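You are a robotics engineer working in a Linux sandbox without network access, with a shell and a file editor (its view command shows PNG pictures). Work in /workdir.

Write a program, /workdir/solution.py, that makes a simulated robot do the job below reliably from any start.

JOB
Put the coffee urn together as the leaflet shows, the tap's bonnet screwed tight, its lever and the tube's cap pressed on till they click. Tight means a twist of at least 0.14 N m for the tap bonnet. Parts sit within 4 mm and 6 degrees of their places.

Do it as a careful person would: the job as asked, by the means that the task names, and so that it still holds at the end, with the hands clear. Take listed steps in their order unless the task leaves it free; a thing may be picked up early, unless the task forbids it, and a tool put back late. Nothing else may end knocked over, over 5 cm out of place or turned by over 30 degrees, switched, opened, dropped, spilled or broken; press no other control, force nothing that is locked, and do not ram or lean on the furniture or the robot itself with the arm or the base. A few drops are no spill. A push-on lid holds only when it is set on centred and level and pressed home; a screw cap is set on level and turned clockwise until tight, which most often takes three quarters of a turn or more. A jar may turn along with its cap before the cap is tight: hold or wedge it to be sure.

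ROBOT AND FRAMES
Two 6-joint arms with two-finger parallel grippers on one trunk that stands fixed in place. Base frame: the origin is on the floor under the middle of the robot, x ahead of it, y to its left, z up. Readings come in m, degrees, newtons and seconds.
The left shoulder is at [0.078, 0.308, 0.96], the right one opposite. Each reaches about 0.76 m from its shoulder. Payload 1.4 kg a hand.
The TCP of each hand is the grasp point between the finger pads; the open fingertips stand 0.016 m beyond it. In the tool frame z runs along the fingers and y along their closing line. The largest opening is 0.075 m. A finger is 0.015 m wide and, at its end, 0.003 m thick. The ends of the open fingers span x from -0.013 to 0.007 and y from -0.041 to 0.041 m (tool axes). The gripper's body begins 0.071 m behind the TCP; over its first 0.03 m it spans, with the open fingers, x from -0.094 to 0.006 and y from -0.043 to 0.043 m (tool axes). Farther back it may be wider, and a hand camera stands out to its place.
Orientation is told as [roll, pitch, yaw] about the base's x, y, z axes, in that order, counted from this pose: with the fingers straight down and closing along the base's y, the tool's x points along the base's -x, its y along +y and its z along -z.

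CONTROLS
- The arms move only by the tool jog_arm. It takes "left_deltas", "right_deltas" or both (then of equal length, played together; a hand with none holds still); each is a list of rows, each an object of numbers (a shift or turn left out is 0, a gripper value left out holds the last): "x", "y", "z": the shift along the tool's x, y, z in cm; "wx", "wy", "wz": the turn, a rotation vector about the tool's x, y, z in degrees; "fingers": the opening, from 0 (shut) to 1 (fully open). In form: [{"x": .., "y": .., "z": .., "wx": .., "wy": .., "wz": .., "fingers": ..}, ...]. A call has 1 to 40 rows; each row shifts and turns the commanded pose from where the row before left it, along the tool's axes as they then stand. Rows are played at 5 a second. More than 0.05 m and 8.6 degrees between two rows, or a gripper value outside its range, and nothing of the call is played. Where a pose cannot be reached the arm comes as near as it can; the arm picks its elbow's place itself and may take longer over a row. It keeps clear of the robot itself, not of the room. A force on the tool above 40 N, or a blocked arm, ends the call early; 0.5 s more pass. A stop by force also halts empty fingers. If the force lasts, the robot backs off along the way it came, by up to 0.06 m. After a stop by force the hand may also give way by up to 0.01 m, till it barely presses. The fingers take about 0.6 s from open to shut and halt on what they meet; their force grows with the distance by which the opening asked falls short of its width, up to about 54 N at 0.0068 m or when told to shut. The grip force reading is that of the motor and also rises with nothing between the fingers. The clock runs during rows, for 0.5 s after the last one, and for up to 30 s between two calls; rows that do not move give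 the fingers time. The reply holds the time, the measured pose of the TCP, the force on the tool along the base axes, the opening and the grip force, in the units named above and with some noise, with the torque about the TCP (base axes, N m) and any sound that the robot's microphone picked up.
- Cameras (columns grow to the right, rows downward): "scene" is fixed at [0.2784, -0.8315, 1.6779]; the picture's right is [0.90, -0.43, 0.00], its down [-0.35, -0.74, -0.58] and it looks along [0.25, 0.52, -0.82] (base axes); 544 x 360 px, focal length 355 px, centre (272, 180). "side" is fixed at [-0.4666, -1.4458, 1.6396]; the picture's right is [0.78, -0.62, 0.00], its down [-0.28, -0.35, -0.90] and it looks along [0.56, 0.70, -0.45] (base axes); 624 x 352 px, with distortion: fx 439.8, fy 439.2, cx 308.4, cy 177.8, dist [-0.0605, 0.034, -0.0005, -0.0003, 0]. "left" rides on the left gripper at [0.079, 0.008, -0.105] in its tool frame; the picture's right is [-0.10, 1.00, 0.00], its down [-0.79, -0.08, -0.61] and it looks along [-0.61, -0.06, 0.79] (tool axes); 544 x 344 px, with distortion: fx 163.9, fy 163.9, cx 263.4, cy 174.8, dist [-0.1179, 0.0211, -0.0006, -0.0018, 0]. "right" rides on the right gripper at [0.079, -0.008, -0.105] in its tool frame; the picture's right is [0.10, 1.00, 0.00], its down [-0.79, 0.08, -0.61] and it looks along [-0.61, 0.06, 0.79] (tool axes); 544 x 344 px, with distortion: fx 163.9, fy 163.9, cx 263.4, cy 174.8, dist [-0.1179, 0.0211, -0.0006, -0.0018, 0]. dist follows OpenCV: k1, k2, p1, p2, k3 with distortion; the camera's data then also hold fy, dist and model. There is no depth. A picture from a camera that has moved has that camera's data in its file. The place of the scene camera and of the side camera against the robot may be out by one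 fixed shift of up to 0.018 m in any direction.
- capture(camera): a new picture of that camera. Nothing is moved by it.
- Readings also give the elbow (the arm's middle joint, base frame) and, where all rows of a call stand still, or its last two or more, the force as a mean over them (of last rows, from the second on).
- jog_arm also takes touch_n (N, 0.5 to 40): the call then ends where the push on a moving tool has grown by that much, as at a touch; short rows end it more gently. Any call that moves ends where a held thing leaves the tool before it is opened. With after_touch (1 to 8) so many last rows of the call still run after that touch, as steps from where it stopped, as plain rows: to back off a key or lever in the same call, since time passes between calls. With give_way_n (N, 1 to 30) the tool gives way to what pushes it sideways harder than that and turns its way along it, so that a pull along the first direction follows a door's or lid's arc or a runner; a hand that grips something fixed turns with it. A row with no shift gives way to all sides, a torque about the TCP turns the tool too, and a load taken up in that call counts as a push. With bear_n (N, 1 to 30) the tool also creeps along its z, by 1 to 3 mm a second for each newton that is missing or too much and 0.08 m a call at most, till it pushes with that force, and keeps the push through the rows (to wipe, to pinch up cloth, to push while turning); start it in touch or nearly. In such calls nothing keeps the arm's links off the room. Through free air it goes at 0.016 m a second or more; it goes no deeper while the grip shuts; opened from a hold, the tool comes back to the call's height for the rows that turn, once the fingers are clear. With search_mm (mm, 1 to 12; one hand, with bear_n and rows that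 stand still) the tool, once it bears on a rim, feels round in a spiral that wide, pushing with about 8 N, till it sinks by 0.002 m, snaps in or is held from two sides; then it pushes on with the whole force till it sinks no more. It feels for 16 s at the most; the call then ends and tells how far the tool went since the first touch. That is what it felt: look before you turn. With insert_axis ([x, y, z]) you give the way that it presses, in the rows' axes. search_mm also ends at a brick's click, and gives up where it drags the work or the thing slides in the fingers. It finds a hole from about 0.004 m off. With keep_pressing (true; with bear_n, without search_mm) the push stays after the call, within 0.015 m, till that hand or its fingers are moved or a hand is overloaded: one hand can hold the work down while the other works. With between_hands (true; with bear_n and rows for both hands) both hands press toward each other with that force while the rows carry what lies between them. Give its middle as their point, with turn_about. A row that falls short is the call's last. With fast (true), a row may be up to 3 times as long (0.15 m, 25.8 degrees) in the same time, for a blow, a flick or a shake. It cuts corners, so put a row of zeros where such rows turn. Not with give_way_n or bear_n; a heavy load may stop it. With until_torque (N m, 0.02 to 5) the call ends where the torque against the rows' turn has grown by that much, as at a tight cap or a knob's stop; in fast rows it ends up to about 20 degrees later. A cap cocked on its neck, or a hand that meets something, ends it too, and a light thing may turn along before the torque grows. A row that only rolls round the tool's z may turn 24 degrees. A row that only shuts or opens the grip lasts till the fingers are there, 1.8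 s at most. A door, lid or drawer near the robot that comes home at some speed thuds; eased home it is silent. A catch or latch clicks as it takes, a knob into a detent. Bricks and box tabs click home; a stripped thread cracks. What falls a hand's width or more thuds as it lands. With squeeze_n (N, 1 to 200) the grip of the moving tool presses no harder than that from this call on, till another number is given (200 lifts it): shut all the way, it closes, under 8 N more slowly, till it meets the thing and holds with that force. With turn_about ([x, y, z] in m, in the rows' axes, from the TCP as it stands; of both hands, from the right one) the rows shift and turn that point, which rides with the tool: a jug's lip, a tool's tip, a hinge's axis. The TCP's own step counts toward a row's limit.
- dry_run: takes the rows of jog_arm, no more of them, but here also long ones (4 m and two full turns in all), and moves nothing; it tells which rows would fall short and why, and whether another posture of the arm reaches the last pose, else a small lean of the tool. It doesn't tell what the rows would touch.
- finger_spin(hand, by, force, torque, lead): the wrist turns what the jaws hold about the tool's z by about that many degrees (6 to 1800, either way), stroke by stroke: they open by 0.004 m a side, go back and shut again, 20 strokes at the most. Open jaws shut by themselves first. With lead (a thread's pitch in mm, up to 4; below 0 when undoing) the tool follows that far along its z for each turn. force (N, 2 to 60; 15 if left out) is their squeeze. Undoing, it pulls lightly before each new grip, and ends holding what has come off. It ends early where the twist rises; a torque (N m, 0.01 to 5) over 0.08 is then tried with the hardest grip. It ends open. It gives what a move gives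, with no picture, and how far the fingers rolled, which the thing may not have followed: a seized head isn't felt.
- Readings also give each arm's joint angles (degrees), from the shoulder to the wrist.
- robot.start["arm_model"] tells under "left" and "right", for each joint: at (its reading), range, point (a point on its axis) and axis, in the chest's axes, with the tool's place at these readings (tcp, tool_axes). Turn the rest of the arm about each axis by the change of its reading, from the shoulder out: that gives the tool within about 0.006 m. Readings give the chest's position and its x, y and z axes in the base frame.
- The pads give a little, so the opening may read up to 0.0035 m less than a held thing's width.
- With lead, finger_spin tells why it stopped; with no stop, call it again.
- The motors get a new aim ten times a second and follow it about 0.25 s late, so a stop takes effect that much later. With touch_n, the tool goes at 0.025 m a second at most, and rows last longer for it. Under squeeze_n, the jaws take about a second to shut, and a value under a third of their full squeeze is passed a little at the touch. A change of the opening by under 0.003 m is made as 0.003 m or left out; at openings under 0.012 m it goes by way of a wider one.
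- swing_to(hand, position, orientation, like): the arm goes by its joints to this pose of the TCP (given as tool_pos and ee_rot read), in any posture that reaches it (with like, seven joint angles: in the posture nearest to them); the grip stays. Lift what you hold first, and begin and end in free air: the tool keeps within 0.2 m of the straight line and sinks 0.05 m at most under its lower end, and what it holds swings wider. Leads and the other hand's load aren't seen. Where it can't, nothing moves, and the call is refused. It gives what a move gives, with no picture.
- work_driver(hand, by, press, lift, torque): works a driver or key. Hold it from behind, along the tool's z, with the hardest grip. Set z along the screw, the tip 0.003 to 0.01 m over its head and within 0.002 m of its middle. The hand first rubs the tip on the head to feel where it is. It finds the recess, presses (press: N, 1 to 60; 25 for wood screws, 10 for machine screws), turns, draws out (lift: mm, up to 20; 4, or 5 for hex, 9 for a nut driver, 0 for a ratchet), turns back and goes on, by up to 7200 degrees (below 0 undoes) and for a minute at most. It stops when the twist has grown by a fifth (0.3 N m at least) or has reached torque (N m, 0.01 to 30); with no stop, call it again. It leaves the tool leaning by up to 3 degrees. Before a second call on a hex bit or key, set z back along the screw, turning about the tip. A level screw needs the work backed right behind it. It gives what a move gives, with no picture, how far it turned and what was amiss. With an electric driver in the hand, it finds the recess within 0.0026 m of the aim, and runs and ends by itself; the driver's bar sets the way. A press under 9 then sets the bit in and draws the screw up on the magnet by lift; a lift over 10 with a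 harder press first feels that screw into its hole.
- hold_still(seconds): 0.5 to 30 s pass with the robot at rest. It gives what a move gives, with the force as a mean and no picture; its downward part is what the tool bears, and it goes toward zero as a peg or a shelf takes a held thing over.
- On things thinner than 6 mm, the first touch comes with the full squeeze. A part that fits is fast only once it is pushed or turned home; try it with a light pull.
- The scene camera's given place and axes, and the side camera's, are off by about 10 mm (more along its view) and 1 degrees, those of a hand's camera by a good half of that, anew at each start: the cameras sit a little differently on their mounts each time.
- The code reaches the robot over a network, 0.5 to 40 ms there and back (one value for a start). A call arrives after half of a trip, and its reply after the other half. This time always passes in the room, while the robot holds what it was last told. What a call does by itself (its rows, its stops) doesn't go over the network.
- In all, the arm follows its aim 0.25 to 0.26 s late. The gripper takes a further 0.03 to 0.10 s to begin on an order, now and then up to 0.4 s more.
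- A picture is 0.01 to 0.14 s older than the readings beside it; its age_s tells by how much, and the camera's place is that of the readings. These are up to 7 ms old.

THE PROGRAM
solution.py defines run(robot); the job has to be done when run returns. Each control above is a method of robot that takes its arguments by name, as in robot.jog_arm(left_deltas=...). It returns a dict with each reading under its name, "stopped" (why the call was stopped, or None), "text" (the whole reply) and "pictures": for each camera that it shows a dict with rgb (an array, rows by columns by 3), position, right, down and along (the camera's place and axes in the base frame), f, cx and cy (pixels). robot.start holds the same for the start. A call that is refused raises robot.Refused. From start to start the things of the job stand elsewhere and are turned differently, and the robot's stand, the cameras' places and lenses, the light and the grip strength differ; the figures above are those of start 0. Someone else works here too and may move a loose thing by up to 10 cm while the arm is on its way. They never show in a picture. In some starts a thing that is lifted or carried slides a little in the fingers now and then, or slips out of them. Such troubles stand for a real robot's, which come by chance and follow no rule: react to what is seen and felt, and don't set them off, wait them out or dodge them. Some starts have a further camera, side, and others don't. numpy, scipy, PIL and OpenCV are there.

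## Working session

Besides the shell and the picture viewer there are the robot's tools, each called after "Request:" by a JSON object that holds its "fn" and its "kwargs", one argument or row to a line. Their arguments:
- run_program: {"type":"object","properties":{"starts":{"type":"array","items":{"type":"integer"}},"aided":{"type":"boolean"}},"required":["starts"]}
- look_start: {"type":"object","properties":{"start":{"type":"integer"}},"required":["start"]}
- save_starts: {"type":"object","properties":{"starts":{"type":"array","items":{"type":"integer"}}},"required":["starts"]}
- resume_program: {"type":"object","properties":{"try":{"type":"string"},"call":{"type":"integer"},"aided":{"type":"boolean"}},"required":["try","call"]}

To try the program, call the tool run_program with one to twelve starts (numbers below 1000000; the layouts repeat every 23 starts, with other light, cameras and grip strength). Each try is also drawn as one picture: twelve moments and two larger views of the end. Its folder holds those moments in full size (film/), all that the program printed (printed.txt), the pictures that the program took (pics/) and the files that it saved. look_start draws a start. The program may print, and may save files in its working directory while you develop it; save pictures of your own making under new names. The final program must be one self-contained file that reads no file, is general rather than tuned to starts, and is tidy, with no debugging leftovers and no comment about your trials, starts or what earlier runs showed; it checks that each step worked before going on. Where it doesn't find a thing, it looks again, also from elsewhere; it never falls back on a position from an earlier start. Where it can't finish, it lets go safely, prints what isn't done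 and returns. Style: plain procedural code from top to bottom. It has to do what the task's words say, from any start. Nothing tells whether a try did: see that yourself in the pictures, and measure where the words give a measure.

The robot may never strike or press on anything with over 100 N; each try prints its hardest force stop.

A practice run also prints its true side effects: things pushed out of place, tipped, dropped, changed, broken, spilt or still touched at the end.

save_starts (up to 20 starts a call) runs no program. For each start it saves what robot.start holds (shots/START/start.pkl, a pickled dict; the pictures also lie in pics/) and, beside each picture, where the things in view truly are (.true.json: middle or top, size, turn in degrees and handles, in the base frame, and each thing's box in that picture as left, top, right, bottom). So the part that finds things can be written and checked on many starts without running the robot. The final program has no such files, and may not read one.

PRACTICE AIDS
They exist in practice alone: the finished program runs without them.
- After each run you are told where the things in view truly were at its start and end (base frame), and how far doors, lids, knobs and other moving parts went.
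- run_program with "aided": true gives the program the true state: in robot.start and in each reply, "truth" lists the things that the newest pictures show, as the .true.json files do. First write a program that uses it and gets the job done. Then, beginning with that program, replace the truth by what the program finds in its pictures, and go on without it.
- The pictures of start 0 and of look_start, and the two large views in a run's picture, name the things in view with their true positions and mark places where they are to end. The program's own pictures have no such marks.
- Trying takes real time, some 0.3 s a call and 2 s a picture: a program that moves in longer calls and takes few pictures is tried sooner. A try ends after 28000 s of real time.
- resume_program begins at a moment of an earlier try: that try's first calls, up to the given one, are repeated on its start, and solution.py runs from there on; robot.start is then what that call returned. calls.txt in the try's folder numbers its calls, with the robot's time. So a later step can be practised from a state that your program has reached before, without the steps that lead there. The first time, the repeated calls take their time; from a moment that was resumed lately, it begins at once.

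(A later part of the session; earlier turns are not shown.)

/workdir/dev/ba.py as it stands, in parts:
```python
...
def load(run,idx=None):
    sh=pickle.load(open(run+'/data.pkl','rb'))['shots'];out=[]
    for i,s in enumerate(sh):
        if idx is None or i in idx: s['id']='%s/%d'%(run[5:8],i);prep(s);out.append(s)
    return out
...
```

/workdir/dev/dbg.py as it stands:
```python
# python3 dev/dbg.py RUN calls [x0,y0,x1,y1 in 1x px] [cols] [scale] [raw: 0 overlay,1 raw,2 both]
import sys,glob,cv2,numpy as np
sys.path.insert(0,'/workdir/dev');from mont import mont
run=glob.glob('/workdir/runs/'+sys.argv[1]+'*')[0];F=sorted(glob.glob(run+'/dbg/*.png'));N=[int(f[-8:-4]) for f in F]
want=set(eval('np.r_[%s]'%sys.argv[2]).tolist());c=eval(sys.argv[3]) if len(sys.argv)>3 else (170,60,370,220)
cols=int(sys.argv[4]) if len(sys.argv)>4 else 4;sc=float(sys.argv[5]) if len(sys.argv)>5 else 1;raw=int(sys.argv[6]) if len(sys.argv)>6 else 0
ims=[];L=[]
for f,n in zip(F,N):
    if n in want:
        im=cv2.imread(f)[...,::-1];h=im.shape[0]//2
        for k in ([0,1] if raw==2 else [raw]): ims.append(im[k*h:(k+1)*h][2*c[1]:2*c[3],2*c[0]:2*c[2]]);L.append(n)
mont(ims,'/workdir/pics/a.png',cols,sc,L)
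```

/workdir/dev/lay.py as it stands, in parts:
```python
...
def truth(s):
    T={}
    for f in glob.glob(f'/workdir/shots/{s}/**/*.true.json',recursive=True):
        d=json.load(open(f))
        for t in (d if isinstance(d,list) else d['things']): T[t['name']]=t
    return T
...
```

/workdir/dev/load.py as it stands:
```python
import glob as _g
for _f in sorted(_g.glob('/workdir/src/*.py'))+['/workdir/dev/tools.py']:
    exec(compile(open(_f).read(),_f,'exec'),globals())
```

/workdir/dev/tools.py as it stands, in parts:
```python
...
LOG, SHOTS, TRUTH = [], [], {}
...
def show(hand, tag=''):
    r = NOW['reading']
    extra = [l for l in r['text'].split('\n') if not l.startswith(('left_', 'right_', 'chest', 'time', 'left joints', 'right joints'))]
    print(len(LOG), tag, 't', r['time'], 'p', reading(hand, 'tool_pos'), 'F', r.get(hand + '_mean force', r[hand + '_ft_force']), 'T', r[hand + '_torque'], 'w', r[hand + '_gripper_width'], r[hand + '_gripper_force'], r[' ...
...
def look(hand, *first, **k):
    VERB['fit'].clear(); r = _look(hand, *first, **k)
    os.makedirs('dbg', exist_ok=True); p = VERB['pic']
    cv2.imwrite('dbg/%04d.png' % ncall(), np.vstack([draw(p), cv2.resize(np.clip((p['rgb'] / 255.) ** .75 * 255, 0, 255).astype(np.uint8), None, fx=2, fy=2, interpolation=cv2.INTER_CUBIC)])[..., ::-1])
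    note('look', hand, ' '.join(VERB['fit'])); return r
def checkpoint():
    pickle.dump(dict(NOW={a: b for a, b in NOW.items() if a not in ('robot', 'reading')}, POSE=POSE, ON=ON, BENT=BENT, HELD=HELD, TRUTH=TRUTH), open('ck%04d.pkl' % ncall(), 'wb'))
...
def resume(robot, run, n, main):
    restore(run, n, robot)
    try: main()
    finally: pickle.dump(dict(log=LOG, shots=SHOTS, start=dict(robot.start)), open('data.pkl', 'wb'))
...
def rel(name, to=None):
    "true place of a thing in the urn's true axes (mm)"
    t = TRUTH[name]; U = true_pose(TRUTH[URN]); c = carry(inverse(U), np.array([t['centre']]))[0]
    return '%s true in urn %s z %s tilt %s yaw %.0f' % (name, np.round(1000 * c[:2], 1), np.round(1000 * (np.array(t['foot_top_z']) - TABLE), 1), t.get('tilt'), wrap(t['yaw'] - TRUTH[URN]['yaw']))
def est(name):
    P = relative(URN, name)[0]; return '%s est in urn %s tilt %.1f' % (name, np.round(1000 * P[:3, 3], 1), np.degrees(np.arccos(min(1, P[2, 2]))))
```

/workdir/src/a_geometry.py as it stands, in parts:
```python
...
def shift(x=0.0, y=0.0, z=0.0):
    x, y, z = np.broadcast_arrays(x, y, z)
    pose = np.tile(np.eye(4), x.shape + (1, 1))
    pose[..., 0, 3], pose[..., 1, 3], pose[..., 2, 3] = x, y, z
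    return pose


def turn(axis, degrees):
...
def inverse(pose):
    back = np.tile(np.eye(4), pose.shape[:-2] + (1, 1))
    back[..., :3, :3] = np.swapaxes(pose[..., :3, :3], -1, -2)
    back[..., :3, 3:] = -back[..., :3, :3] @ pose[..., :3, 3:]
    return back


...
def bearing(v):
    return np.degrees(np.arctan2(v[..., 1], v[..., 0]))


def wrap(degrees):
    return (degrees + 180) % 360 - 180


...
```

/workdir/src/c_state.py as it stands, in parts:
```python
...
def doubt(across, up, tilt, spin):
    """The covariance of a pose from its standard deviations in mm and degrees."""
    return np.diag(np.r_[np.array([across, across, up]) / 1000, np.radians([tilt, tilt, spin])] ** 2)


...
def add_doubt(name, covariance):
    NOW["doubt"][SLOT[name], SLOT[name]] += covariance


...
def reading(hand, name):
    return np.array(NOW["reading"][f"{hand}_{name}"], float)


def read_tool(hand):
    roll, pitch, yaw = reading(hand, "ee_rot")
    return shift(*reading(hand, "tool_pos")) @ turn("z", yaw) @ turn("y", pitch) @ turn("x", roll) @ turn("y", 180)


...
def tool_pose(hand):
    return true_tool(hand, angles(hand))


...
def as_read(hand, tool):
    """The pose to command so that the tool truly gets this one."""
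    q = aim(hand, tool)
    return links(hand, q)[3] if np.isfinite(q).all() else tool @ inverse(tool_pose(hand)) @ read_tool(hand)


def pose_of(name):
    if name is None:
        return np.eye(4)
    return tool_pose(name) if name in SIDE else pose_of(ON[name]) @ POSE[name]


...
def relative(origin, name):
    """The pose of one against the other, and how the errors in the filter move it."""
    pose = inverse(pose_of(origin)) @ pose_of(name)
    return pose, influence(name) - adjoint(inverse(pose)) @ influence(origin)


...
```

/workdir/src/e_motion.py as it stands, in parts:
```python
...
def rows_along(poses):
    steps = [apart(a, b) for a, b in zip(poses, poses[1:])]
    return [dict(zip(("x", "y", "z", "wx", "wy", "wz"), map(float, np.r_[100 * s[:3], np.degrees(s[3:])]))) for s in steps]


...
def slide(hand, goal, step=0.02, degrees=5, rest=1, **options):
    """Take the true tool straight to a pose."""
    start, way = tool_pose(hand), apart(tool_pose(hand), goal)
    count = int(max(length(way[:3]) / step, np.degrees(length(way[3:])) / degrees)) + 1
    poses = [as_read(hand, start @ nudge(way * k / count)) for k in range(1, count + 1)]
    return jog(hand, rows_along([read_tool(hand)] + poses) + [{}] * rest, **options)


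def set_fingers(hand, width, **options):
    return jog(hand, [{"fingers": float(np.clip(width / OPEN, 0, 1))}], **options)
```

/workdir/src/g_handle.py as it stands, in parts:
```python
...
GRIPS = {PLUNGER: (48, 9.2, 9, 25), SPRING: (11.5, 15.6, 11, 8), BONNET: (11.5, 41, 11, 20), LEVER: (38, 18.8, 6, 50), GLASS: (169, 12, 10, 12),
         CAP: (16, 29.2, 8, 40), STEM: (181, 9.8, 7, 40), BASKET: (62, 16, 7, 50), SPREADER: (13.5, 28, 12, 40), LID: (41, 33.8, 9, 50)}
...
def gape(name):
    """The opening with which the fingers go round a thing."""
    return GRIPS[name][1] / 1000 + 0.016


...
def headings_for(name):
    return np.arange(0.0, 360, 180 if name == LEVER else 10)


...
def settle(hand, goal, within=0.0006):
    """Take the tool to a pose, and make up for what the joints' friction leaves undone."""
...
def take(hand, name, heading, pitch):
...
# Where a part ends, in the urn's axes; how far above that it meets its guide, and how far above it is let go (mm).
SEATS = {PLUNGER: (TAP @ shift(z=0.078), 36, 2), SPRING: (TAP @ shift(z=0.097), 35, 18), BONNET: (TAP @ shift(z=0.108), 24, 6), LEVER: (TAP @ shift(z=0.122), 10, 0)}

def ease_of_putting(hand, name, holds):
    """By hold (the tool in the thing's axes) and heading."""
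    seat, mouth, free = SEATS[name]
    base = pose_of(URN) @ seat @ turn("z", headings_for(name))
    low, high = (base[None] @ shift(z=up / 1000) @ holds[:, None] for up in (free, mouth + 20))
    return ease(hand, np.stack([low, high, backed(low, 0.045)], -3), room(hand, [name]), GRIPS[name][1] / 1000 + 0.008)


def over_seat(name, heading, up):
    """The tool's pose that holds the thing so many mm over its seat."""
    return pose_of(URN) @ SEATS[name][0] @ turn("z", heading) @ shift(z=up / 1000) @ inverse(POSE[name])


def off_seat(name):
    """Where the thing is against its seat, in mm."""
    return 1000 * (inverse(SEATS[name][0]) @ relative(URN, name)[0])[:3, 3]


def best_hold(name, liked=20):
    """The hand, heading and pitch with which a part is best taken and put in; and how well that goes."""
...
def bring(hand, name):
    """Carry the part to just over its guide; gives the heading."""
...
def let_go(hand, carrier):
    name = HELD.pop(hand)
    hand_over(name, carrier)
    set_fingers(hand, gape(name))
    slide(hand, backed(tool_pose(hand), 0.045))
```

```bash
cd /workdir; python3 dev/dbg.py 013 0:199 "(200,70,340,220)" 6 1 0; ls runs/013*; cat runs/013*/notes.txt | cut -c1-90
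cat > solution.py <<'E'
exec(open('/workdir/dev/load.py').read())
def main():
    name=BONNET; hand='left'
    m=ease_of_putting(hand,name,inverse(POSE[name])[None])[0]; print([int(h) for h in headings_for(name)[m>0]])
    h=170
    slide(hand, over_seat(name,h,-1.5), 0.004, touch_n=5); show(hand,'down'); print(rel(name))
    for k in range(7):
        up=off_seat(name)[2]-0.5
        hs=np.linspace(h,110,int((h-110)/7)+2)[1:]
        jog(hand, rows_along([read_tool(hand)]+[as_read(hand,over_seat(name,a,up)) for a in hs])+[{}]*2, until_torque=0.25); show(hand,'turn'); print(rel(name), TRUTH[URN]['yaw'])
        h=bearing(relative(URN,name)[0][:,0])%360
        hold=POSE[name].copy()
        set_fingers(hand,gape(name))
        hs=np.linspace(h,210,int((210-h)/7)+2)[1:]
        jog(hand, rows_along([read_tool(hand)]+[as_read(hand,over_seat(name,a,up+0.5)) for a in hs])+[{}]); h=210
        look(hand,URN); print('   open',rel(name))
        set_fingers(hand,0,squeeze_n=20); checkpoint()
def run(robot): resume(robot,'013',91,main)
E
```

```text
calls.txt
ck0063.pkl
ck0068.pkl
ck0079.pkl
ck0089.pkl
ck0091.pkl
data.pkl
dbg
film
film.png
notes.txt
pics
printed.txt
solution.py
45 86s look left spring 1.00/20/1 urn 0.91/69/0 board 0.99/93/0 lever 0.97/35/1 tube 1.00/
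47 88s look left spring 0.89/28/1 urn 0.86/37/0 board 1.00/90/0 lever 1.00/11/0 bonnet 0.8
53 95s look left spring 0.85/13/0 urn 0.85/52/1 board 0.99/85/2 lever 1.00/11/1 bonnet 0.8
55 99s look left spring 0.75/12/2 urn 0.79/176/1 plunger 0.96/28/0 cap 1.00/31/0 stem 0.81
59 102s look left spring 0.75/12/1 urn 0.75/175/3 plunger 0.95/19/1 cap 1.00/35/0 stem 0.8
63 106s look left spring 1.00/12/1 urn 0.79/180/0 plunger 0.95/20/1 cap 1.00/35/2 stem 0.7
65 108s look left spring 1.00/12/1 urn 0.79/168/3 plunger 0.78/9/0 cap 1.00/36/2 stem 0.88
68 110s look left urn 0.74/161/4 plunger 1.00/19/1 spring 0.56/9/4 cap 1.00/31/2 stem 0.85
71 114s look left bonnet 0.93/41/1 urn 0.79/156/1 board 0.98/51/1 lever 0.86/43/2 tube 0.6
73 116s look left bonnet 0.88/60/1 urn 0.80/114/1 board 1.00/52/1 lever 0.63/46/1 lid 0.94
79 123s look left bonnet 0.83/48/0 urn 0.83/95/3 board 1.00/52/0 !lever 0.50/32/2 lid 0.95
81 128s look left bonnet 0.96/47/0 urn 0.80/178/1 plunger 0.96/23/0 !spring 0.55/11/0 cap 
85 131s look left bonnet 0.85/47/0 urn 0.72/163/2 plunger 0.91/11/0 !spring 0.45/11/0 cap 
89 134s look left bonnet 0.79/48/0 urn 0.70/159/2 plunger 0.88/8/1 !spring 0.33/9/0 cap 1.
91 136s look left bonnet 0.83/48/0 urn 0.89/133/2 plunger 0.85/13/3 cap 1.00/36/1 stem 0.8
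```

View /workdir/pics/a.png

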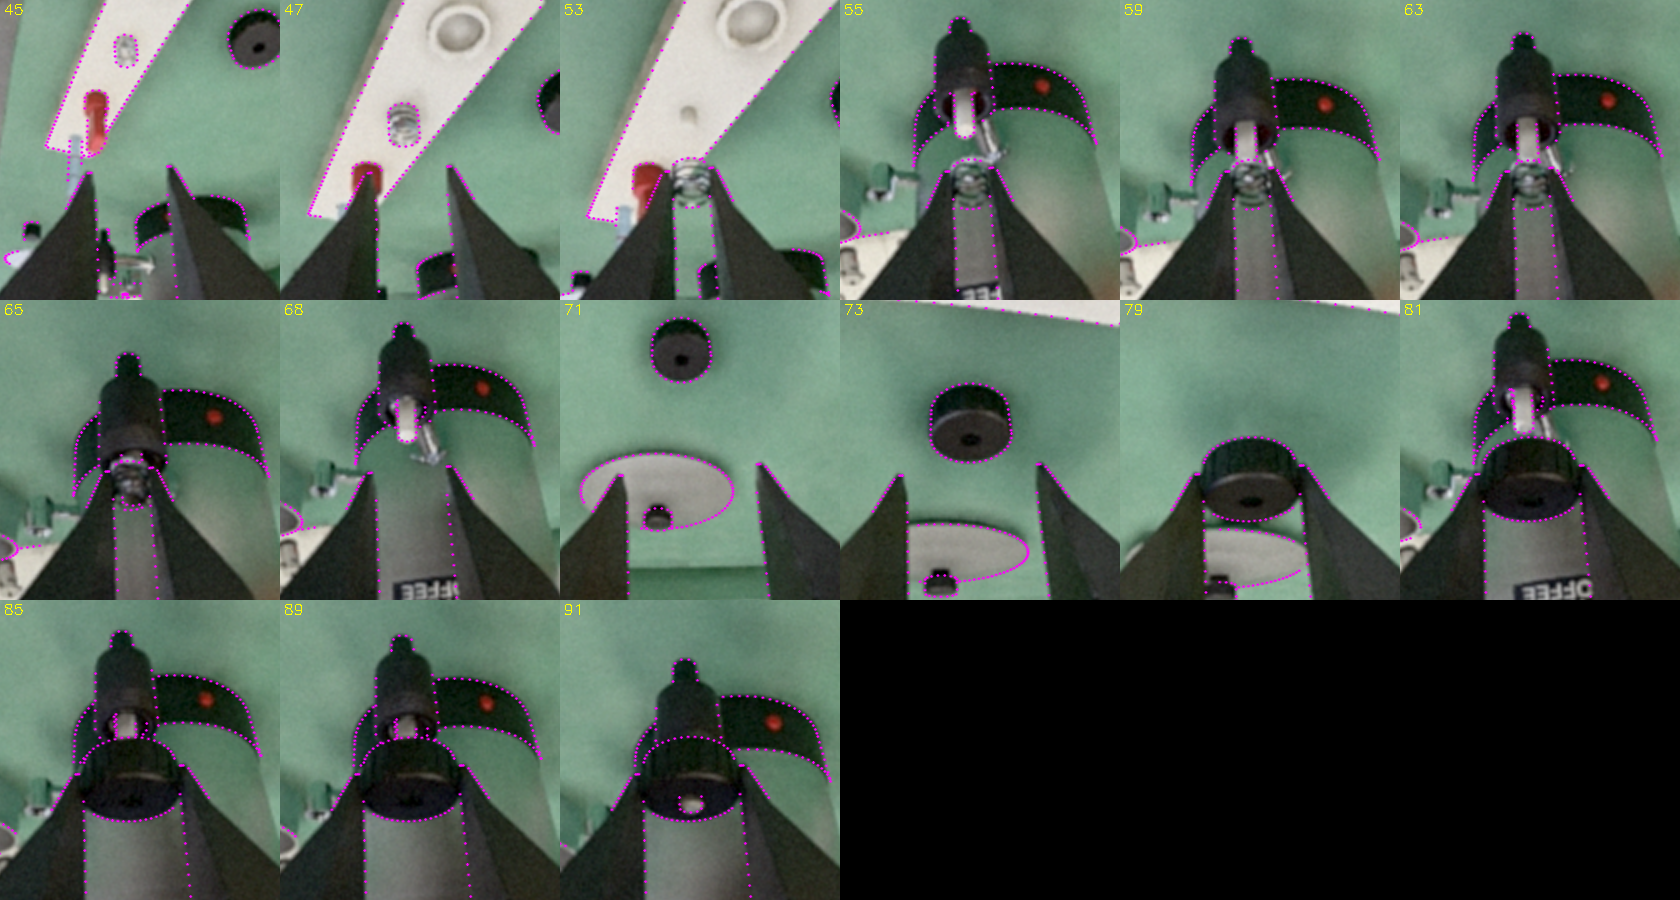

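Request:
{"fn": "resume_program", "kwargs": {
  "try": "013_start18",
  "call": 91,
  "aided": true
}}

```text
start 18: the program ran to its end; ended at 212 s after 36 calls; force stops 0; side effects: urn bonnet is still touched; picture: runs/014_start18/film.png
truly, at the start (base frame, m): coffee urn middle [0.599, 0.055, 0.87], turned -97.0 degrees; tap plunger middle [0.401, 0.397, 0.789], turned -92.0 degrees; tap spring middle [0.399, 0.342, 0.77], turned -92.0 degrees; sight tube middle [0.394, 0.227, 0.831], turned -92.0 degrees; pump stem middle [0.605, -0.381, 0.835], turned 54.0 degrees; coffee basket middle [0.625, -0.209, 0.775], turned 30.0 degrees; spreader plate middle [0.429, -0.224, 0.748], turned 177.0 degrees; urn lid middle [0.709, 0.364, 0.764], turned 26.0 degrees; tap bonnet middle [0.496, 0.377, 0.749], turned -167.0 degrees; tap lever middle [0.396, 0.284, 0.788], turned -92.0 degrees; tube cap middle [0.391, -0.045, 0.752], turned -22.0 degrees; tap parts board middle [0.397, 0.312, 0.756], turned -92.0 degrees
truly, at the end (base frame, m): coffee urn middle [0.599, 0.055, 0.87], turned -97.0 degrees; tap plunger middle [0.477, 0.07, 0.845], turned -53.0 degrees; sight tube middle [0.394, 0.227, 0.831], turned -92.0 degrees; pump stem middle [0.605, -0.381, 0.835], turned 54.0 degrees; coffee basket middle [0.625, -0.209, 0.775], turned 30.0 degrees; spreader plate middle [0.429, -0.224, 0.748], turned 177.0 degrees; urn lid middle [0.709, 0.364, 0.764], turned 26.0 degrees; tap bonnet middle [0.478, 0.071, 0.854], turned -122.0 degrees; tap lever middle [0.396, 0.284, 0.788], turned -92.0 degrees; tube cap middle [0.391, -0.045, 0.752], turned -22.0 degrees; tap parts board middle [0.397, 0.312, 0.756], turned -92.0 degrees
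[80, 90, 100, 110, 120, 130, 140, 150, 160, 170, 180, 190, 200, 210, 220, 230, 240]
1 down t 137.9 p [0.4717 0.0704 0.8705] F [-2.0, 0.8, 2.3] T [0.02, 0.0, 0.02] w 0.0423 16.5 None []
tap bonnet true in urn [163.9  -1.1] z [108. 126.] tilt 0 yaw -97
2 turn t 140.7 p [0.4766 0.0752 0.8695] F [-3.85, 1.2, 2.06] T [0.06, -0.26, 0.02] w 0.0423 17.5 None []
tap bonnet true in urn [163.9  -1.1] z [108. 126.] tilt 0 yaw -156 -97.0
   open tap bonnet true in urn [163.9  -1.1] z [108. 126.] tilt 0 yaw -156
7 turn t 151.4 p [0.4766 0.076  0.8692] F [-2.17, 0.51, 0.1] T [-0.05, 0.09, 0.06] w 0.0423 16.8 None []
tap bonnet true in urn [163.9  -1.1] z [107. 125.] tilt 0 yaw 104 -97.0
   open tap bonnet true in urn [163.9  -1.1] z [107. 125.] tilt 0 yaw 104
12 turn t 162.0 p [0.4761 0.0755 0.8686] F [1.69, -0.45, 1.33] T [0.05, 0.12, 0.01] w 0.0414 15.5 None []
tap bonnet true in urn [163.9  -1.1] z [107. 125.] tilt 0 yaw 5 -97.0
   open tap bonnet true in urn [163.9  -1.1] z [107. 125.] tilt 0 yaw 5
17 turn t 172.8 p [0.4762 0.0757 0.8685] F [0.69, -0.41, 0.79] T [-0.04, 0.18, 0.01] w 0.0421 16.1 None []
tap bonnet true in urn [163.8  -0.1] z [106. 124.] tilt 0 yaw -93 -97.0
   open tap bonnet true in urn [163.8  -0.1] z [106. 124.] tilt 0 yaw -93
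22 turn t 183.8 p [0.4772 0.076  0.8683] F [-1.68, -0.22, -0.36] T [0.05, 0.03, 0.06] w 0.0426 16.3 None []
tap bonnet true in urn [163.8  -0.1] z [106. 124.] tilt 0 yaw 168 -97.0
   open tap bonnet true in urn [163.8  -0.1] z [106. 124.] tilt 0 yaw 168
27 turn t 194.7 p [0.4768 0.0763 0.8697] F [-3.22, 0.44, -0.13] T [0.07, 0.02, 0.03] w 0.0416 16.4 None []
tap bonnet true in urn [163.8  -0.1] z [105. 123.] tilt 0 yaw 68 -97.0
   open tap bonnet true in urn [163.8  -0.1] z [105. 123.] tilt 0 yaw 69
32 turn t 205.3 p [0.4769 0.0771 0.8688] F [-0.92, 0.03, 0.21] T [0.01, -0.03, 0.02] w 0.0416 16.5 None []
tap bonnet true in urn [163.8  -0.1] z [105. 123.] tilt 0 yaw -29 -97.0
   open tap bonnet true in urn [163.8  -0.1] z [105. 123.] tilt 0 yaw -25
```

```bash
cd /workdir; ls runs/014* | tr '\n' ' '
cat > solution.py <<'E'
exec(open('/workdir/dev/load.py').read())
def main():
    name=BONNET; hand='left'
    up=off_seat(name)[2]
    for h in range(200,109,-10):
        r=slide(hand,over_seat(name,h,up),rest=3)
        print(h,'%.1f'%(bearing(relative(URN,name)[0][:,0])%360),r['left_torque'],r.get('left_mean force'),rel(name)[22:],TRUTH[URN]['yaw'],[l for l in r['text'].split('\n') if 'sound' in l.lower() or 'click' in l.lower()])
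    print(r['text']); print(r['truth'] if not isinstance(r['truth'],list) else [t for t in r['truth'] if t['name'] in (BONNET,URN)])
    look(hand,URN); print(rel(name))
def run(robot): resume(robot,'014',127,main)
E
```

```text
calls.txt ck0097.pkl ck0102.pkl ck0107.pkl ck0112.pkl ck0117.pkl ck0122.pkl ck0127.pkl data.pkl dbg film film.png notes.txt pics printed.txt solution.py 
```

Request:
{"fn": "resume_program", "kwargs": {
  "try": "014_start18",
  "call": 127,
  "aided": true
}}

```text
start 18: the program ran to its end; ended at 229 s after 11 calls; force stops 0; side effects: urn bonnet is still touched; picture: runs/015_start18/film.png
truly, at the start (base frame, m): coffee urn middle [0.599, 0.055, 0.87], turned -97.0 degrees; tap plunger middle [0.401, 0.397, 0.789], turned -92.0 degrees; tap spring middle [0.399, 0.342, 0.77], turned -92.0 degrees; sight tube middle [0.394, 0.227, 0.831], turned -92.0 degrees; pump stem middle [0.605, -0.381, 0.835], turned 54.0 degrees; coffee basket middle [0.625, -0.209, 0.775], turned 30.0 degrees; spreader plate middle [0.429, -0.224, 0.748], turned 177.0 degrees; urn lid middle [0.709, 0.364, 0.764], turned 26.0 degrees; tap bonnet middle [0.496, 0.377, 0.749], turned -167.0 degrees; tap lever middle [0.396, 0.284, 0.788], turned -92.0 degrees; tube cap middle [0.391, -0.045, 0.752], turned -22.0 degrees; tap parts board middle [0.397, 0.312, 0.756], turned -92.0 degrees
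truly, at the end (base frame, m): coffee urn middle [0.599, 0.055, 0.87], turned -97.0 degrees; tap plunger middle [0.477, 0.07, 0.845], turned -53.0 degrees; sight tube middle [0.394, 0.227, 0.831], turned -92.0 degrees; pump stem middle [0.605, -0.381, 0.835], turned 54.0 degrees; coffee basket middle [0.625, -0.209, 0.775], turned 30.0 degrees; spreader plate middle [0.429, -0.224, 0.748], turned 177.0 degrees; urn lid middle [0.709, 0.364, 0.764], turned 26.0 degrees; tap bonnet middle [0.478, 0.071, 0.853], turned 140.0 degrees; tap lever middle [0.396, 0.284, 0.788], turned -92.0 degrees; tube cap middle [0.391, -0.045, 0.752], turned -22.0 degrees; tap parts board middle [0.397, 0.312, 0.756], turned -92.0 degrees
200 200.5 [-0.1, -0.08, -0.01] [-0.18, 0.67, 0.45]  [163.9  -1.1] z [105. 123.] tilt 0 yaw -34 -97.0 []
190 190.3 [-0.11, 0.0, 0.08] [4.32, -2.18, 0.26]  [163.9  -1.1] z [104. 123.] tilt 0 yaw -44 -97.0 []
180 179.8 [-0.16, -0.04, 0.03] [2.94, -1.5, 0.38]  [163.9  -1.1] z [104. 122.] tilt 0 yaw -55 -97.0 []
170 170.0 [-0.15, 0.03, -0.02] [1.75, -0.72, -0.05]  [163.9  -1.1] z [104. 122.] tilt 0 yaw -64 -97.0 []
160 159.8 [-0.09, -0.01, 0.03] [1.6, -0.89, 0.2]  [163.9  -1.1] z [104. 122.] tilt 0 yaw -75 -97.0 []
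150 150.0 [-0.15, 0.07, 0.0] [1.02, -0.79, 0.04]  [163.9  -1.1] z [104. 122.] tilt 0 yaw -84 -97.0 []
140 139.8 [-0.13, 0.11, 0.05] [1.16, -0.94, -0.14]  [163.9  -1.1] z [104. 122.] tilt 0 yaw -94 -97.0 []
130 129.9 [-0.01, -0.04, 0.04] [-0.68, -0.39, -0.08]  [163.9  -1.1] z [104. 122.] tilt 0 yaw -104 -97.0 []
120 119.8 [0.02, -0.1, 0.01] [-1.36, -0.39, 0.03]  [163.9  -1.1] z [104. 122.] tilt 0 yaw -114 -97.0 []
110 110.2 [0.01, -0.01, -0.02] [-2.47, 0.38, -0.04]  [163.9  -1.1] z [104. 122.] tilt 0 yaw -123 -97.0 []
time: 228.7
left_tool_pos: [0.4772, 0.0754, 0.871]
left_ee_rot: [-0.2, -23.5, -77.2]
left_ft_force: [-1.5, -0.5, -0.3]
left_mean force: [-2.47, 0.38, -0.04]
left_torque: [0.01, -0.01, -0.02]
left_gripper_width: 0.0421
left_gripper_force: 17.7
left_joint angles: [25.8, 40.4, 0.0, 74.5, 50.1, 71.8, -49.0]
left_elbow: [0.232, 0.2171, 1.1609]
right_tool_pos: [0.2656, -0.5042, 1.1112]
right_ee_rot: [-0.1, -23.9, -44.9]
right_ft_force: [0.1, 0.1, 0.5]
right_mean force: [-0.11, 0.08, -0.22]
right_torque: [-0.01, 0.01, -0.01]
right_gripper_width: 0.0136
right_gripper_force: 0.2
right_joint angles: [-44.7, -1.4, 0.0, 75.6, 81.9, 90.2, 0.2]
right_elbow: [0.0701, -0.309, 1.2239]
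left joints allow a turn about the tool's z of: [60.0, -170.0]
chest position: [-0.0001, -0.0001, 0.9601]
chest axes: [[1.0, 0.0, -0.0001], [0.0, 1.0, 0.0], [0.0001, 0.0, 1.0]]
[{'name': 'coffee urn', 'centre': [0.599, 0.055, 0.87], 'size': [0.266, 0.277, 0.26], 'yaw': -97.0, 'tilt': 0, 'foot_top_z': [0.74, 1.0]}, {'name': 'tap bonnet', 'centre': [0.478, 0.071, 0.853], 'size': [0.043, 0.043, 0.018], 'yaw': 140.0, 'tilt': 0, 'foot_top_z': [0.844, 0.862]}]
tap bonnet true in urn [163.9  -1.1] z [104. 122.] tilt 0 yaw -123
```

```bash
cd /workdir; cat > solution.py <<'E'
exec(open('/workdir/dev/load.py').read())
def main():
    name=BONNET; hand='left'
    y0=TRUTH[name]['yaw']
    for k in range(5):
        up=off_seat(name)[2]
        print('stroke',k,'est',up,rel(name)[22:],TRUTH[URN]['yaw'])
        out=[]
        for h in range(200,109,-10):
            r=slide(hand,over_seat(name,h,-3.5-0.5*k),rest=2)
            y=TRUTH[name]['yaw']; out.append('%d:%.2f'%(wrap(y0-y),r['left_torque'][2])); y0=y
            ex=[l for l in r['text'].split('\n') if not l.startswith(('left','right','chest','time'))]
            if ex: out.append(str(ex))
        print(' '.join(out))
        if abs(r['left_torque'][2])>0.2: break
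        set_fingers(hand,gape(name))
        hs=np.linspace(110,210,16)[1:]
        jog(hand, rows_along([read_tool(hand)]+[as_read(hand,over_seat(name,a,-3.5-0.5*k)) for a in hs])+[{}])
        set_fingers(hand,0,squeeze_n=20); checkpoint()
    look(hand,URN); print(rel(name))
def run(robot): resume(robot,'014',127,main)
E
```

```text
(no output)
```

Request:
{"fn": "resume_program", "kwargs": {
  "try": "014_start18",
  "call": 127,
  "aided": true
}}

```text
start 18: the program crashed; ended at 311 s after 64 calls; force stops 0; side effects: none; picture: runs/016_start18/film.png
truly, at the start (base frame, m): coffee urn middle [0.599, 0.055, 0.87], turned -97.0 degrees; tap plunger middle [0.401, 0.397, 0.789], turned -92.0 degrees; tap spring middle [0.399, 0.342, 0.77], turned -92.0 degrees; sight tube middle [0.394, 0.227, 0.831], turned -92.0 degrees; pump stem middle [0.605, -0.381, 0.835], turned 54.0 degrees; coffee basket middle [0.625, -0.209, 0.775], turned 30.0 degrees; spreader plate middle [0.429, -0.224, 0.748], turned 177.0 degrees; urn lid middle [0.709, 0.364, 0.764], turned 26.0 degrees; tap bonnet middle [0.496, 0.377, 0.749], turned -167.0 degrees; tap lever middle [0.396, 0.284, 0.788], turned -92.0 degrees; tube cap middle [0.391, -0.045, 0.752], turned -22.0 degrees; tap parts board middle [0.397, 0.312, 0.756], turned -92.0 degrees
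truly, at the end (base frame, m): coffee urn middle [0.601, 0.056, 0.87], turned -98.0 degrees; tap plunger middle [0.48, 0.073, 0.845], turned -53.0 degrees; sight tube middle [0.394, 0.227, 0.831], turned -92.0 degrees; pump stem middle [0.605, -0.381, 0.835], turned 54.0 degrees; coffee basket middle [0.625, -0.209, 0.775], turned 30.0 degrees; spreader plate middle [0.429, -0.224, 0.748], turned 177.0 degrees; urn lid middle [0.709, 0.364, 0.764], turned 26.0 degrees; tap bonnet middle [0.48, 0.073, 0.851], turned 165.0 degrees; tap lever middle [0.396, 0.284, 0.788], turned -92.0 degrees; tube cap middle [0.391, -0.045, 0.752], turned -22.0 degrees; tap parts board middle [0.397, 0.312, 0.756], turned -92.0 degrees
stroke 0 est -2.257694519311251  [163.9  -1.1] z [105. 123.] tilt 0 yaw -25 -97.0
9:0.05 11:0.08 10:0.03 9:-0.01 11:0.06 9:0.00 10:0.05 10:0.05 9:0.06 11:0.02
stroke 1 est -4.870225061772607  [164.9  -1. ] z [104. 122.] tilt 0 yaw -119 -97.0
5:0.02 10:0.05 10:0.05 9:0.04 12:-0.04 9:0.08 9:0.03 11:0.05 9:0.05 11:0.00
stroke 2 est -3.0601634152686157  [164.9  -1. ] z [104. 122.] tilt 0 yaw 155 -97.0
-5:0.05 10:0.03 10:0.04 10:0.03 10:0.04 9:0.01 11:0.00 9:-0.01 9:0.00 10:0.02
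stroke 3 est -4.849357802154689  [163.8  -0.1] z [103. 121.] tilt 0 yaw 71 -97.0
-5:-0.02 11:-0.01 9:0.03 10:-0.03 10:0.01 10:0.00 8:0.33 12:0.05 9:0.05 10:0.05
stroke 4 est -3.9618082000091452  [164.   0.] z [103. 121.] tilt 0 yaw -17 -98.0
1:0.02 11:-0.02 10:0.01 9:0.08 10:0.01 9:0.12 8:0.17 9:0.28 5:0.35 0:0.15
Traceback (most recent call last):
  File "solution.py", line 21, in run
    def run(robot): resume(robot,'014',127,main)
                    ~~~~~~^^^^^^^^^^^^^^^^^^^^^^
  File "/workdir/dev/tools.py", line 105, in resume
    try: main()
         ~~~~^^
  File "solution.py", line 18, in main
    jog(hand, rows_along([read_tool(hand)]+[as_read(hand,over_seat(name,a,-3.5-0.5*k)) for a in hs])+[{}])
    ~~~^^^^^^^^^^^^^^^^^^^^^^^^^^^^^^^^^^^^^^^^^^^^^^^^^^^^^^^^^^^^^^^^^^^^^^^^^^^^^^^^^^^^^^^^^^^^^^^^^^^
  File "/workdir/src/e_motion.py", line 149, in jog
    reply = call("jog_arm", **{f"{hand}_deltas": rows[k:k + 40]}, **options)
  File "/workdir/dev/tools.py", line 11, in call
    r = _call(control, **k); note_truth(r)
  File "/workdir/src/c_state.py", line 54, in call
    reply = getattr(NOW["robot"], control)(**arguments)
Refused: row 1 steps farther than a row can; nothing moved
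```

```bash
cd /workdir; python3 - <<'E'
s=open('/workdir/src/g_handle.py').read()
s=s.replace("BONNET: (TAP @ shift(z=0.108), 24, 6), LEVER: (TAP @ shift(z=0.122), 10, 0)}","BONNET: (TAP @ shift(z=0.1025), 29.5, 0), LEVER: (TAP @ shift(z=0.1205), 11.5, 0),\n         GLASS: (GAUGE @ shift(z=0.075), 172, 18), CAP: (GAUGE @ shift(z=0.236), 14, 0)}")
s+='''

def downward(hand):
    """Straight down, in the tool's axes."""
    return [float(v) for v in -tool_pose(hand)[2, :3]]


def orbit(hand, name, degrees, drop=0.0, **options):
    """Swing the hand round the thing's upright axis; gives the degrees that it went."""
    start, count = tool_pose(hand), int(abs(degrees) / 8) + 1
    axis = shift(*pose_of(name)[:3, 3])
    poses = [as_read(hand, axis @ turn("z", degrees * k / count) @ shift(z=-drop * k / count) @ inverse(axis) @ start) for k in range(1, count + 1)]
    reply = jog(hand, rows_along([read_tool(hand)] + poses) + [{}], **options)
    return wrap(bearing((tool_pose(hand) @ inverse(start))[:, 0]) - degrees / 2) + degrees / 2, reply["stopped"]


THREAD = 0.002


def screw_tight(hand, heading):
    """Turn the bonnet clockwise, stroke by stroke, till the twist stops the hand twice running."""
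    free = ease_of_putting(hand, BONNET, inverse(POSE[BONNET])[None])[0]
    free = np.roll(free, -int(heading / 10)) > 0.7 * free.max()
    left, right = 10 * (np.argmin(free[:10].tolist() + [False]) - 1), 10 * np.argmin(free[:-10:-1].tolist() + [False])
    at, total, stops = 0.0, 0.0, 0
    print('range', left, right)
    while total < 1800:
        went, stopped = orbit(hand, BONNET, -right - at, THREAD * (right + at) / 360, until_torque=0.2)
        at, total = at + went, total - went
        stops = (stops + 1 if went > -30 else 1) if stopped else 0
        print('went %.0f %.0f' % (went, total), stopped, 'z %.1f' % off_seat(BONNET)[2], reading(hand, 'torque'), reading(hand, 'ft_force'), rel(BONNET)[22:], TRUTH[URN]['yaw'])
        if stops >= 2:
            return
        hold = POSE[BONNET]
        set_fingers(hand, gape(BONNET))
        at += orbit(hand, BONNET, left - at)[0]
        settle(hand, over_seat(BONNET, heading + at, max(0, 5.7 - 1000 * THREAD * total / 360)))
        set_fingers(hand, 0, squeeze_n=GRIPS[BONNET][3])
'''
open('/workdir/src/g_handle.py','w').write(s)
E
cat > solution.py <<'E'
exec(open('/workdir/dev/load.py').read())
def main():
    name=BONNET; hand='left'; h=170
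    slide(hand, over_seat(name,h,2), 0.004, touch_n=4); show(hand,'down'); print(est(name),rel(name))
    screw_tight(hand,h)
    let_go(hand,URN); add_doubt(URN,doubt(1,0,0,0.7)); look(hand,URN,name); print(est(name),rel(name),rel(PLUNGER)); checkpoint()
    name=LEVER
    m,hand,h,p=best_hold(name); print(m,hand,h,p)
    take(hand,name,h,p); show(hand,'taken'); print(est(name),'|',rel(name)); checkpoint()
    h=bring(hand,name); look(hand,name,URN); print(h,est(name),'|',rel(name)); checkpoint()
    slide(hand, over_seat(name,h,-3), 0.004, touch_n=4); show(hand,'down'); print(est(name),'|',rel(name)); checkpoint()
    for f in (8,14,20):
        jog(hand,[{}]*6,bear_n=f,insert_axis=downward(hand)); show(hand,'bear'); print(est(name),'|',rel(name),rel(PLUNGER))
    let_go(hand,URN); look(hand,URN,name); print(est(name),'|',rel(name)); checkpoint()
def run(robot): resume(robot,'013',89,main)
E
```

```text
(no output)
```

Request:
{"fn": "resume_program", "kwargs": {
  "try": "013_start18",
  "call": 89,
  "aided": true
}}

```text
start 18: the program ran to its end; ended at 300 s after 99 calls; force stops 0; side effects: none; picture: runs/017_start18/film.png
truly, at the start (base frame, m): coffee urn middle [0.599, 0.055, 0.87], turned -97.0 degrees; tap plunger middle [0.401, 0.397, 0.789], turned -92.0 degrees; tap spring middle [0.399, 0.342, 0.77], turned -92.0 degrees; sight tube middle [0.394, 0.227, 0.831], turned -92.0 degrees; pump stem middle [0.605, -0.381, 0.835], turned 54.0 degrees; coffee basket middle [0.625, -0.209, 0.775], turned 30.0 degrees; spreader plate middle [0.429, -0.224, 0.748], turned 177.0 degrees; urn lid middle [0.709, 0.364, 0.764], turned 26.0 degrees; tap bonnet middle [0.496, 0.377, 0.749], turned -167.0 degrees; tap lever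 middle [0.396, 0.284, 0.788], turned -92.0 degrees; tube cap middle [0.391, -0.045, 0.752], turned -22.0 degrees; tap parts board middle [0.397, 0.312, 0.756], turned -92.0 degrees
truly, at the end (base frame, m): coffee urn middle [0.599, 0.055, 0.87], turned -97.0 degrees; sight tube middle [0.394, 0.227, 0.831], turned -92.0 degrees; pump stem middle [0.605, -0.381, 0.835], turned 54.0 degrees; coffee basket middle [0.625, -0.209, 0.775], turned 30.0 degrees; spreader plate middle [0.429, -0.224, 0.748], turned 177.0 degrees; urn lid middle [0.709, 0.364, 0.764], turned 26.0 degrees; tap bonnet middle [0.478, 0.07, 0.851], turned 101.0 degrees; tap lever middle [0.477, 0.071, 0.887], turned -98.0 degrees; tube cap middle [0.391, -0.045, 0.752], turned -22.0 degrees; tap parts board middle [0.397, 0.312, 0.756], turned -92.0 degrees
w 7 (left hand): the torque grew by the amount asked; the commanded pose is now the measured one z -0.3 [-0.05 -0.1  -0.24] [-1.9  1.9  0.7]  [163.9  -1.1] z [102. 120.] tilt 0 yaw -159 -97.0
went -6 1150 stopped in row 3 (left hand): the torque grew by the amount asked; the commanded pose is now the measured one z -0.9 [-0.04 -0.06 -0.23] [-1.1  1.   0.4]  [163.9  -1.1] z [102. 120.] tilt 0 yaw -162 -97.0
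tap bonnet est in urn [164.2  -0.8 101. ] tilt 0.7 tap bonnet true in urn [163.8  -0.1] z [102. 120.] tilt 0 yaw -162 tap plunger true in urn [163.8  -0.1] z [ 78. 132.] tilt 0 yaw 44
1.597857310554776 left 0.0 25.0
82 taken t 280.0 p [0.3904 0.2845 0.8378] F [0.1, -0.4, -1.9] T [0.03, -0.03, 0.04] w 0.0214 44.2 None []
tap lever est in urn [ 274.  -201.4   54.2] tilt 1.5 | tap lever true in urn [ 272.2 -202.4] z [ 54. 106.] tilt 1 yaw 4
180.0 tap lever est in urn [164.    0.8 134.8] tilt 2.0 | tap lever true in urn [162.7   0.7] z [135. 189.] tilt 4 yaw 0
93 down t 291.8 p [0.4774 0.0681 0.9143] F [1.0, -1.3, 0.1] T [-0.03, -0.01, 0.01] w 0.0214 44.6 stopped in row 3 (left hand): the force on the tool changed by as much as was asked; the commanded pose now lies on the row's line, as far along as the tool got ["stopped in row 3 (left hand): the force on the tool changed by as much as was asked; the commanded pose now lies on the row's line, as far along as the tool got"]
tap lever est in urn [164.2   0.4 129.3] tilt 1.4 | tap lever true in urn [162.8  -0.3] z [129. 183.] tilt 4 yaw 0
94 bear t 293.6 p [0.4782 0.0678 0.9048] F [0.0, 0.16, 5.24] T [0.03, 0.04, 0.0] w 0.0214 44.7 None []
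tap lever est in urn [163.    0.6 119.8] tilt 1.9 | tap lever true in urn [161.7   0.6] z [121. 175.] tilt 4 yaw 0 tap plunger true in urn [163.8  -0.1] z [ 78. 132.] tilt 1 yaw 44
95 bear t 295.3 p [0.479  0.0675 0.9029] F [-0.5, -0.12, 13.39] T [0.05, 0.01, 0.02] w 0.0214 44.6 None ['heard: snap']
tap lever est in urn [161.8   0.8 117.9] tilt 2.2 | tap lever true in urn [160.7   0.5] z [120. 174.] tilt 5 yaw 0 tap plunger true in urn [163.8  -0.1] z [ 77. 133.] tilt 3 yaw 44
96 bear t 297.0 p [0.4794 0.0674 0.9018] F [-2.42, 0.9, 18.25] T [-0.01, 0.01, 0.01] w 0.0212 44.8 None []
tap lever est in urn [161.    0.9 116.8] tilt 2.8 | tap lever true in urn [160.7   0.5] z [120. 174.] tilt 6 yaw 0 tap plunger true in urn [163.8  -0.1] z [ 77. 133.] tilt 4 yaw 44
tap lever est in urn [160.6   0.5 116.6] tilt 2.2 | tap lever true in urn [164.9  -1. ] z [121. 173.] tilt 0 yaw -1
```

```bash
cd /workdir; head -c 2500 runs/017*/printed.txt | cut -c1-40,125-230 | head -16; python3 dev/dbg.py 017 150:199 "(200,70,340,220)" 6 1 2; ls runs/017* | tr '\n' ' '; tail -7 runs/017*/notes.txt | cut -c1-120; python3 -c "
import sys;sys.path.insert(0,'dev');import lay
for n,t in lay.truth(18).items(): print(n,t['size'],t['foot_top_z'])"
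```

```text
1 down t 135.1 p [0.4707 0.0696 0.8928] d): the force on the tool changed by as much as was asked; the commanded pose now lies on the row's line, 
tap bonnet est in urn [164.6   0.1 129.8
range 60 70
went -70 70 None z 28.8 [ 0.   -0.04  0.
went -128 198 None z 6.0 [ 0.06 -0.03  0
went -129 327 None z 6.0 [ 0.09 -0.1   0
went -129 456 None z 4.1 [ 0.04 -0.03  0
went -129 586 None z 2.0 [-0.03 -0.12  0
went -129 715 None z 2.8 [0.03 0.02 0.05
went -129 844 None z 1.2 [-0.02 -0.08  0
went -129 973 None z 0.9 [ 0.02 -0.18  0
went -130 1102 None z 1.9 [0.06 0.07 0.0
went -42 1144 stopped in row 7 (left hanz -0.3 [-0.05 -0.1  -0.24] [-1.9  1.9  0.7]  [163.9  -1.1] z [102. 120.] tilt 0 yaw -159 -97.0
went -6 1150 stopped in row 3 (left hand -0.9 [-0.04 -0.06 -0.23] [-1.1  1.   0.4]  [163.9  -1.1] z [102. 120.] tilt 0 yaw -162 -97.0
tap bonnet est in urn [164.2  -0.8 101. unger true in urn [163.8  -0.1] z [ 78. 132.] tilt 0 yaw 44
1.597857310554776 left 0.0 25.0
calls.txt ck0161.pkl ck0171.pkl ck0181.pkl ck0182.pkl ck0188.pkl data.pkl dbg film film.png notes.txt pics printed.txt solution.py 164 273s look left lever 0.88/41/1 urn 0.86/93/0 board 1.00/95/1 !plunger 0.55/11/1 tube 0.78/74/0 bonnet 0.78/27/4 cap 
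166 275s look left lever 0.82/60/0 urn 0.90/97/1 board 1.00/102/1 plunger 0.67/9/1 tube 0.80/45/0 bonnet 0.73/30/2 cap 1
171 280s look left lever 0.98/42/3 urn 0.89/106/2 board 1.00/106/2 plunger 0.89/9/0 tube 0.78/51/0 bonnet 0.77/31/1 cap 
173 284s look left lever 0.86/44/1 urn 0.90/109/1 plunger 1.00/13/2 !bonnet 0.52/56/1 cap 1.00/23/0 stem 0.83/72/0 baske
177 287s look left lever 0.88/43/0 urn 0.89/103/0 !bonnet 0.40/50/0 cap 1.00/32/0 stem 0.78/72/0 basket 0.68/75/0 plate 
181 290s look left lever 0.82/45/2 urn 0.89/103/1 !bonnet 0.45/51/2 cap 1.00/32/1 stem 0.74/72/0 basket 0.76/75/0 plate 
188 300s look left urn 0.87/99/4 lever 0.81/53/1 !bonnet 0.38/47/0 cap 1.00/31/3 stem 0.82/72/1 basket 0.82/74/0 plate 1
coffee urn [0.266, 0.277, 0.26] [0.74, 1.0]
tap plunger [0.021, 0.021, 0.054] [0.762, 0.816]
tap spring [0.017, 0.016, 0.016] [0.762, 0.778]
sight tube [0.012, 0.012, 0.175] [0.744, 0.919]
pump stem [0.055, 0.055, 0.19] [0.74, 0.93]
coffee basket [0.14, 0.138, 0.07] [0.74, 0.81]
spreader plate [0.144, 0.144, 0.016] [0.74, 0.756]
urn lid [0.188, 0.188, 0.048] [0.74, 0.788]
tap bonnet [0.043, 0.043, 0.018] [0.74, 0.758]
tap lever [0.022, 0.021, 0.052] [0.762, 0.814]
tube cap [0.03, 0.03, 0.025] [0.74, 0.765]
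tap parts board [0.22, 0.05, 0.032] [0.74, 0.772]
```

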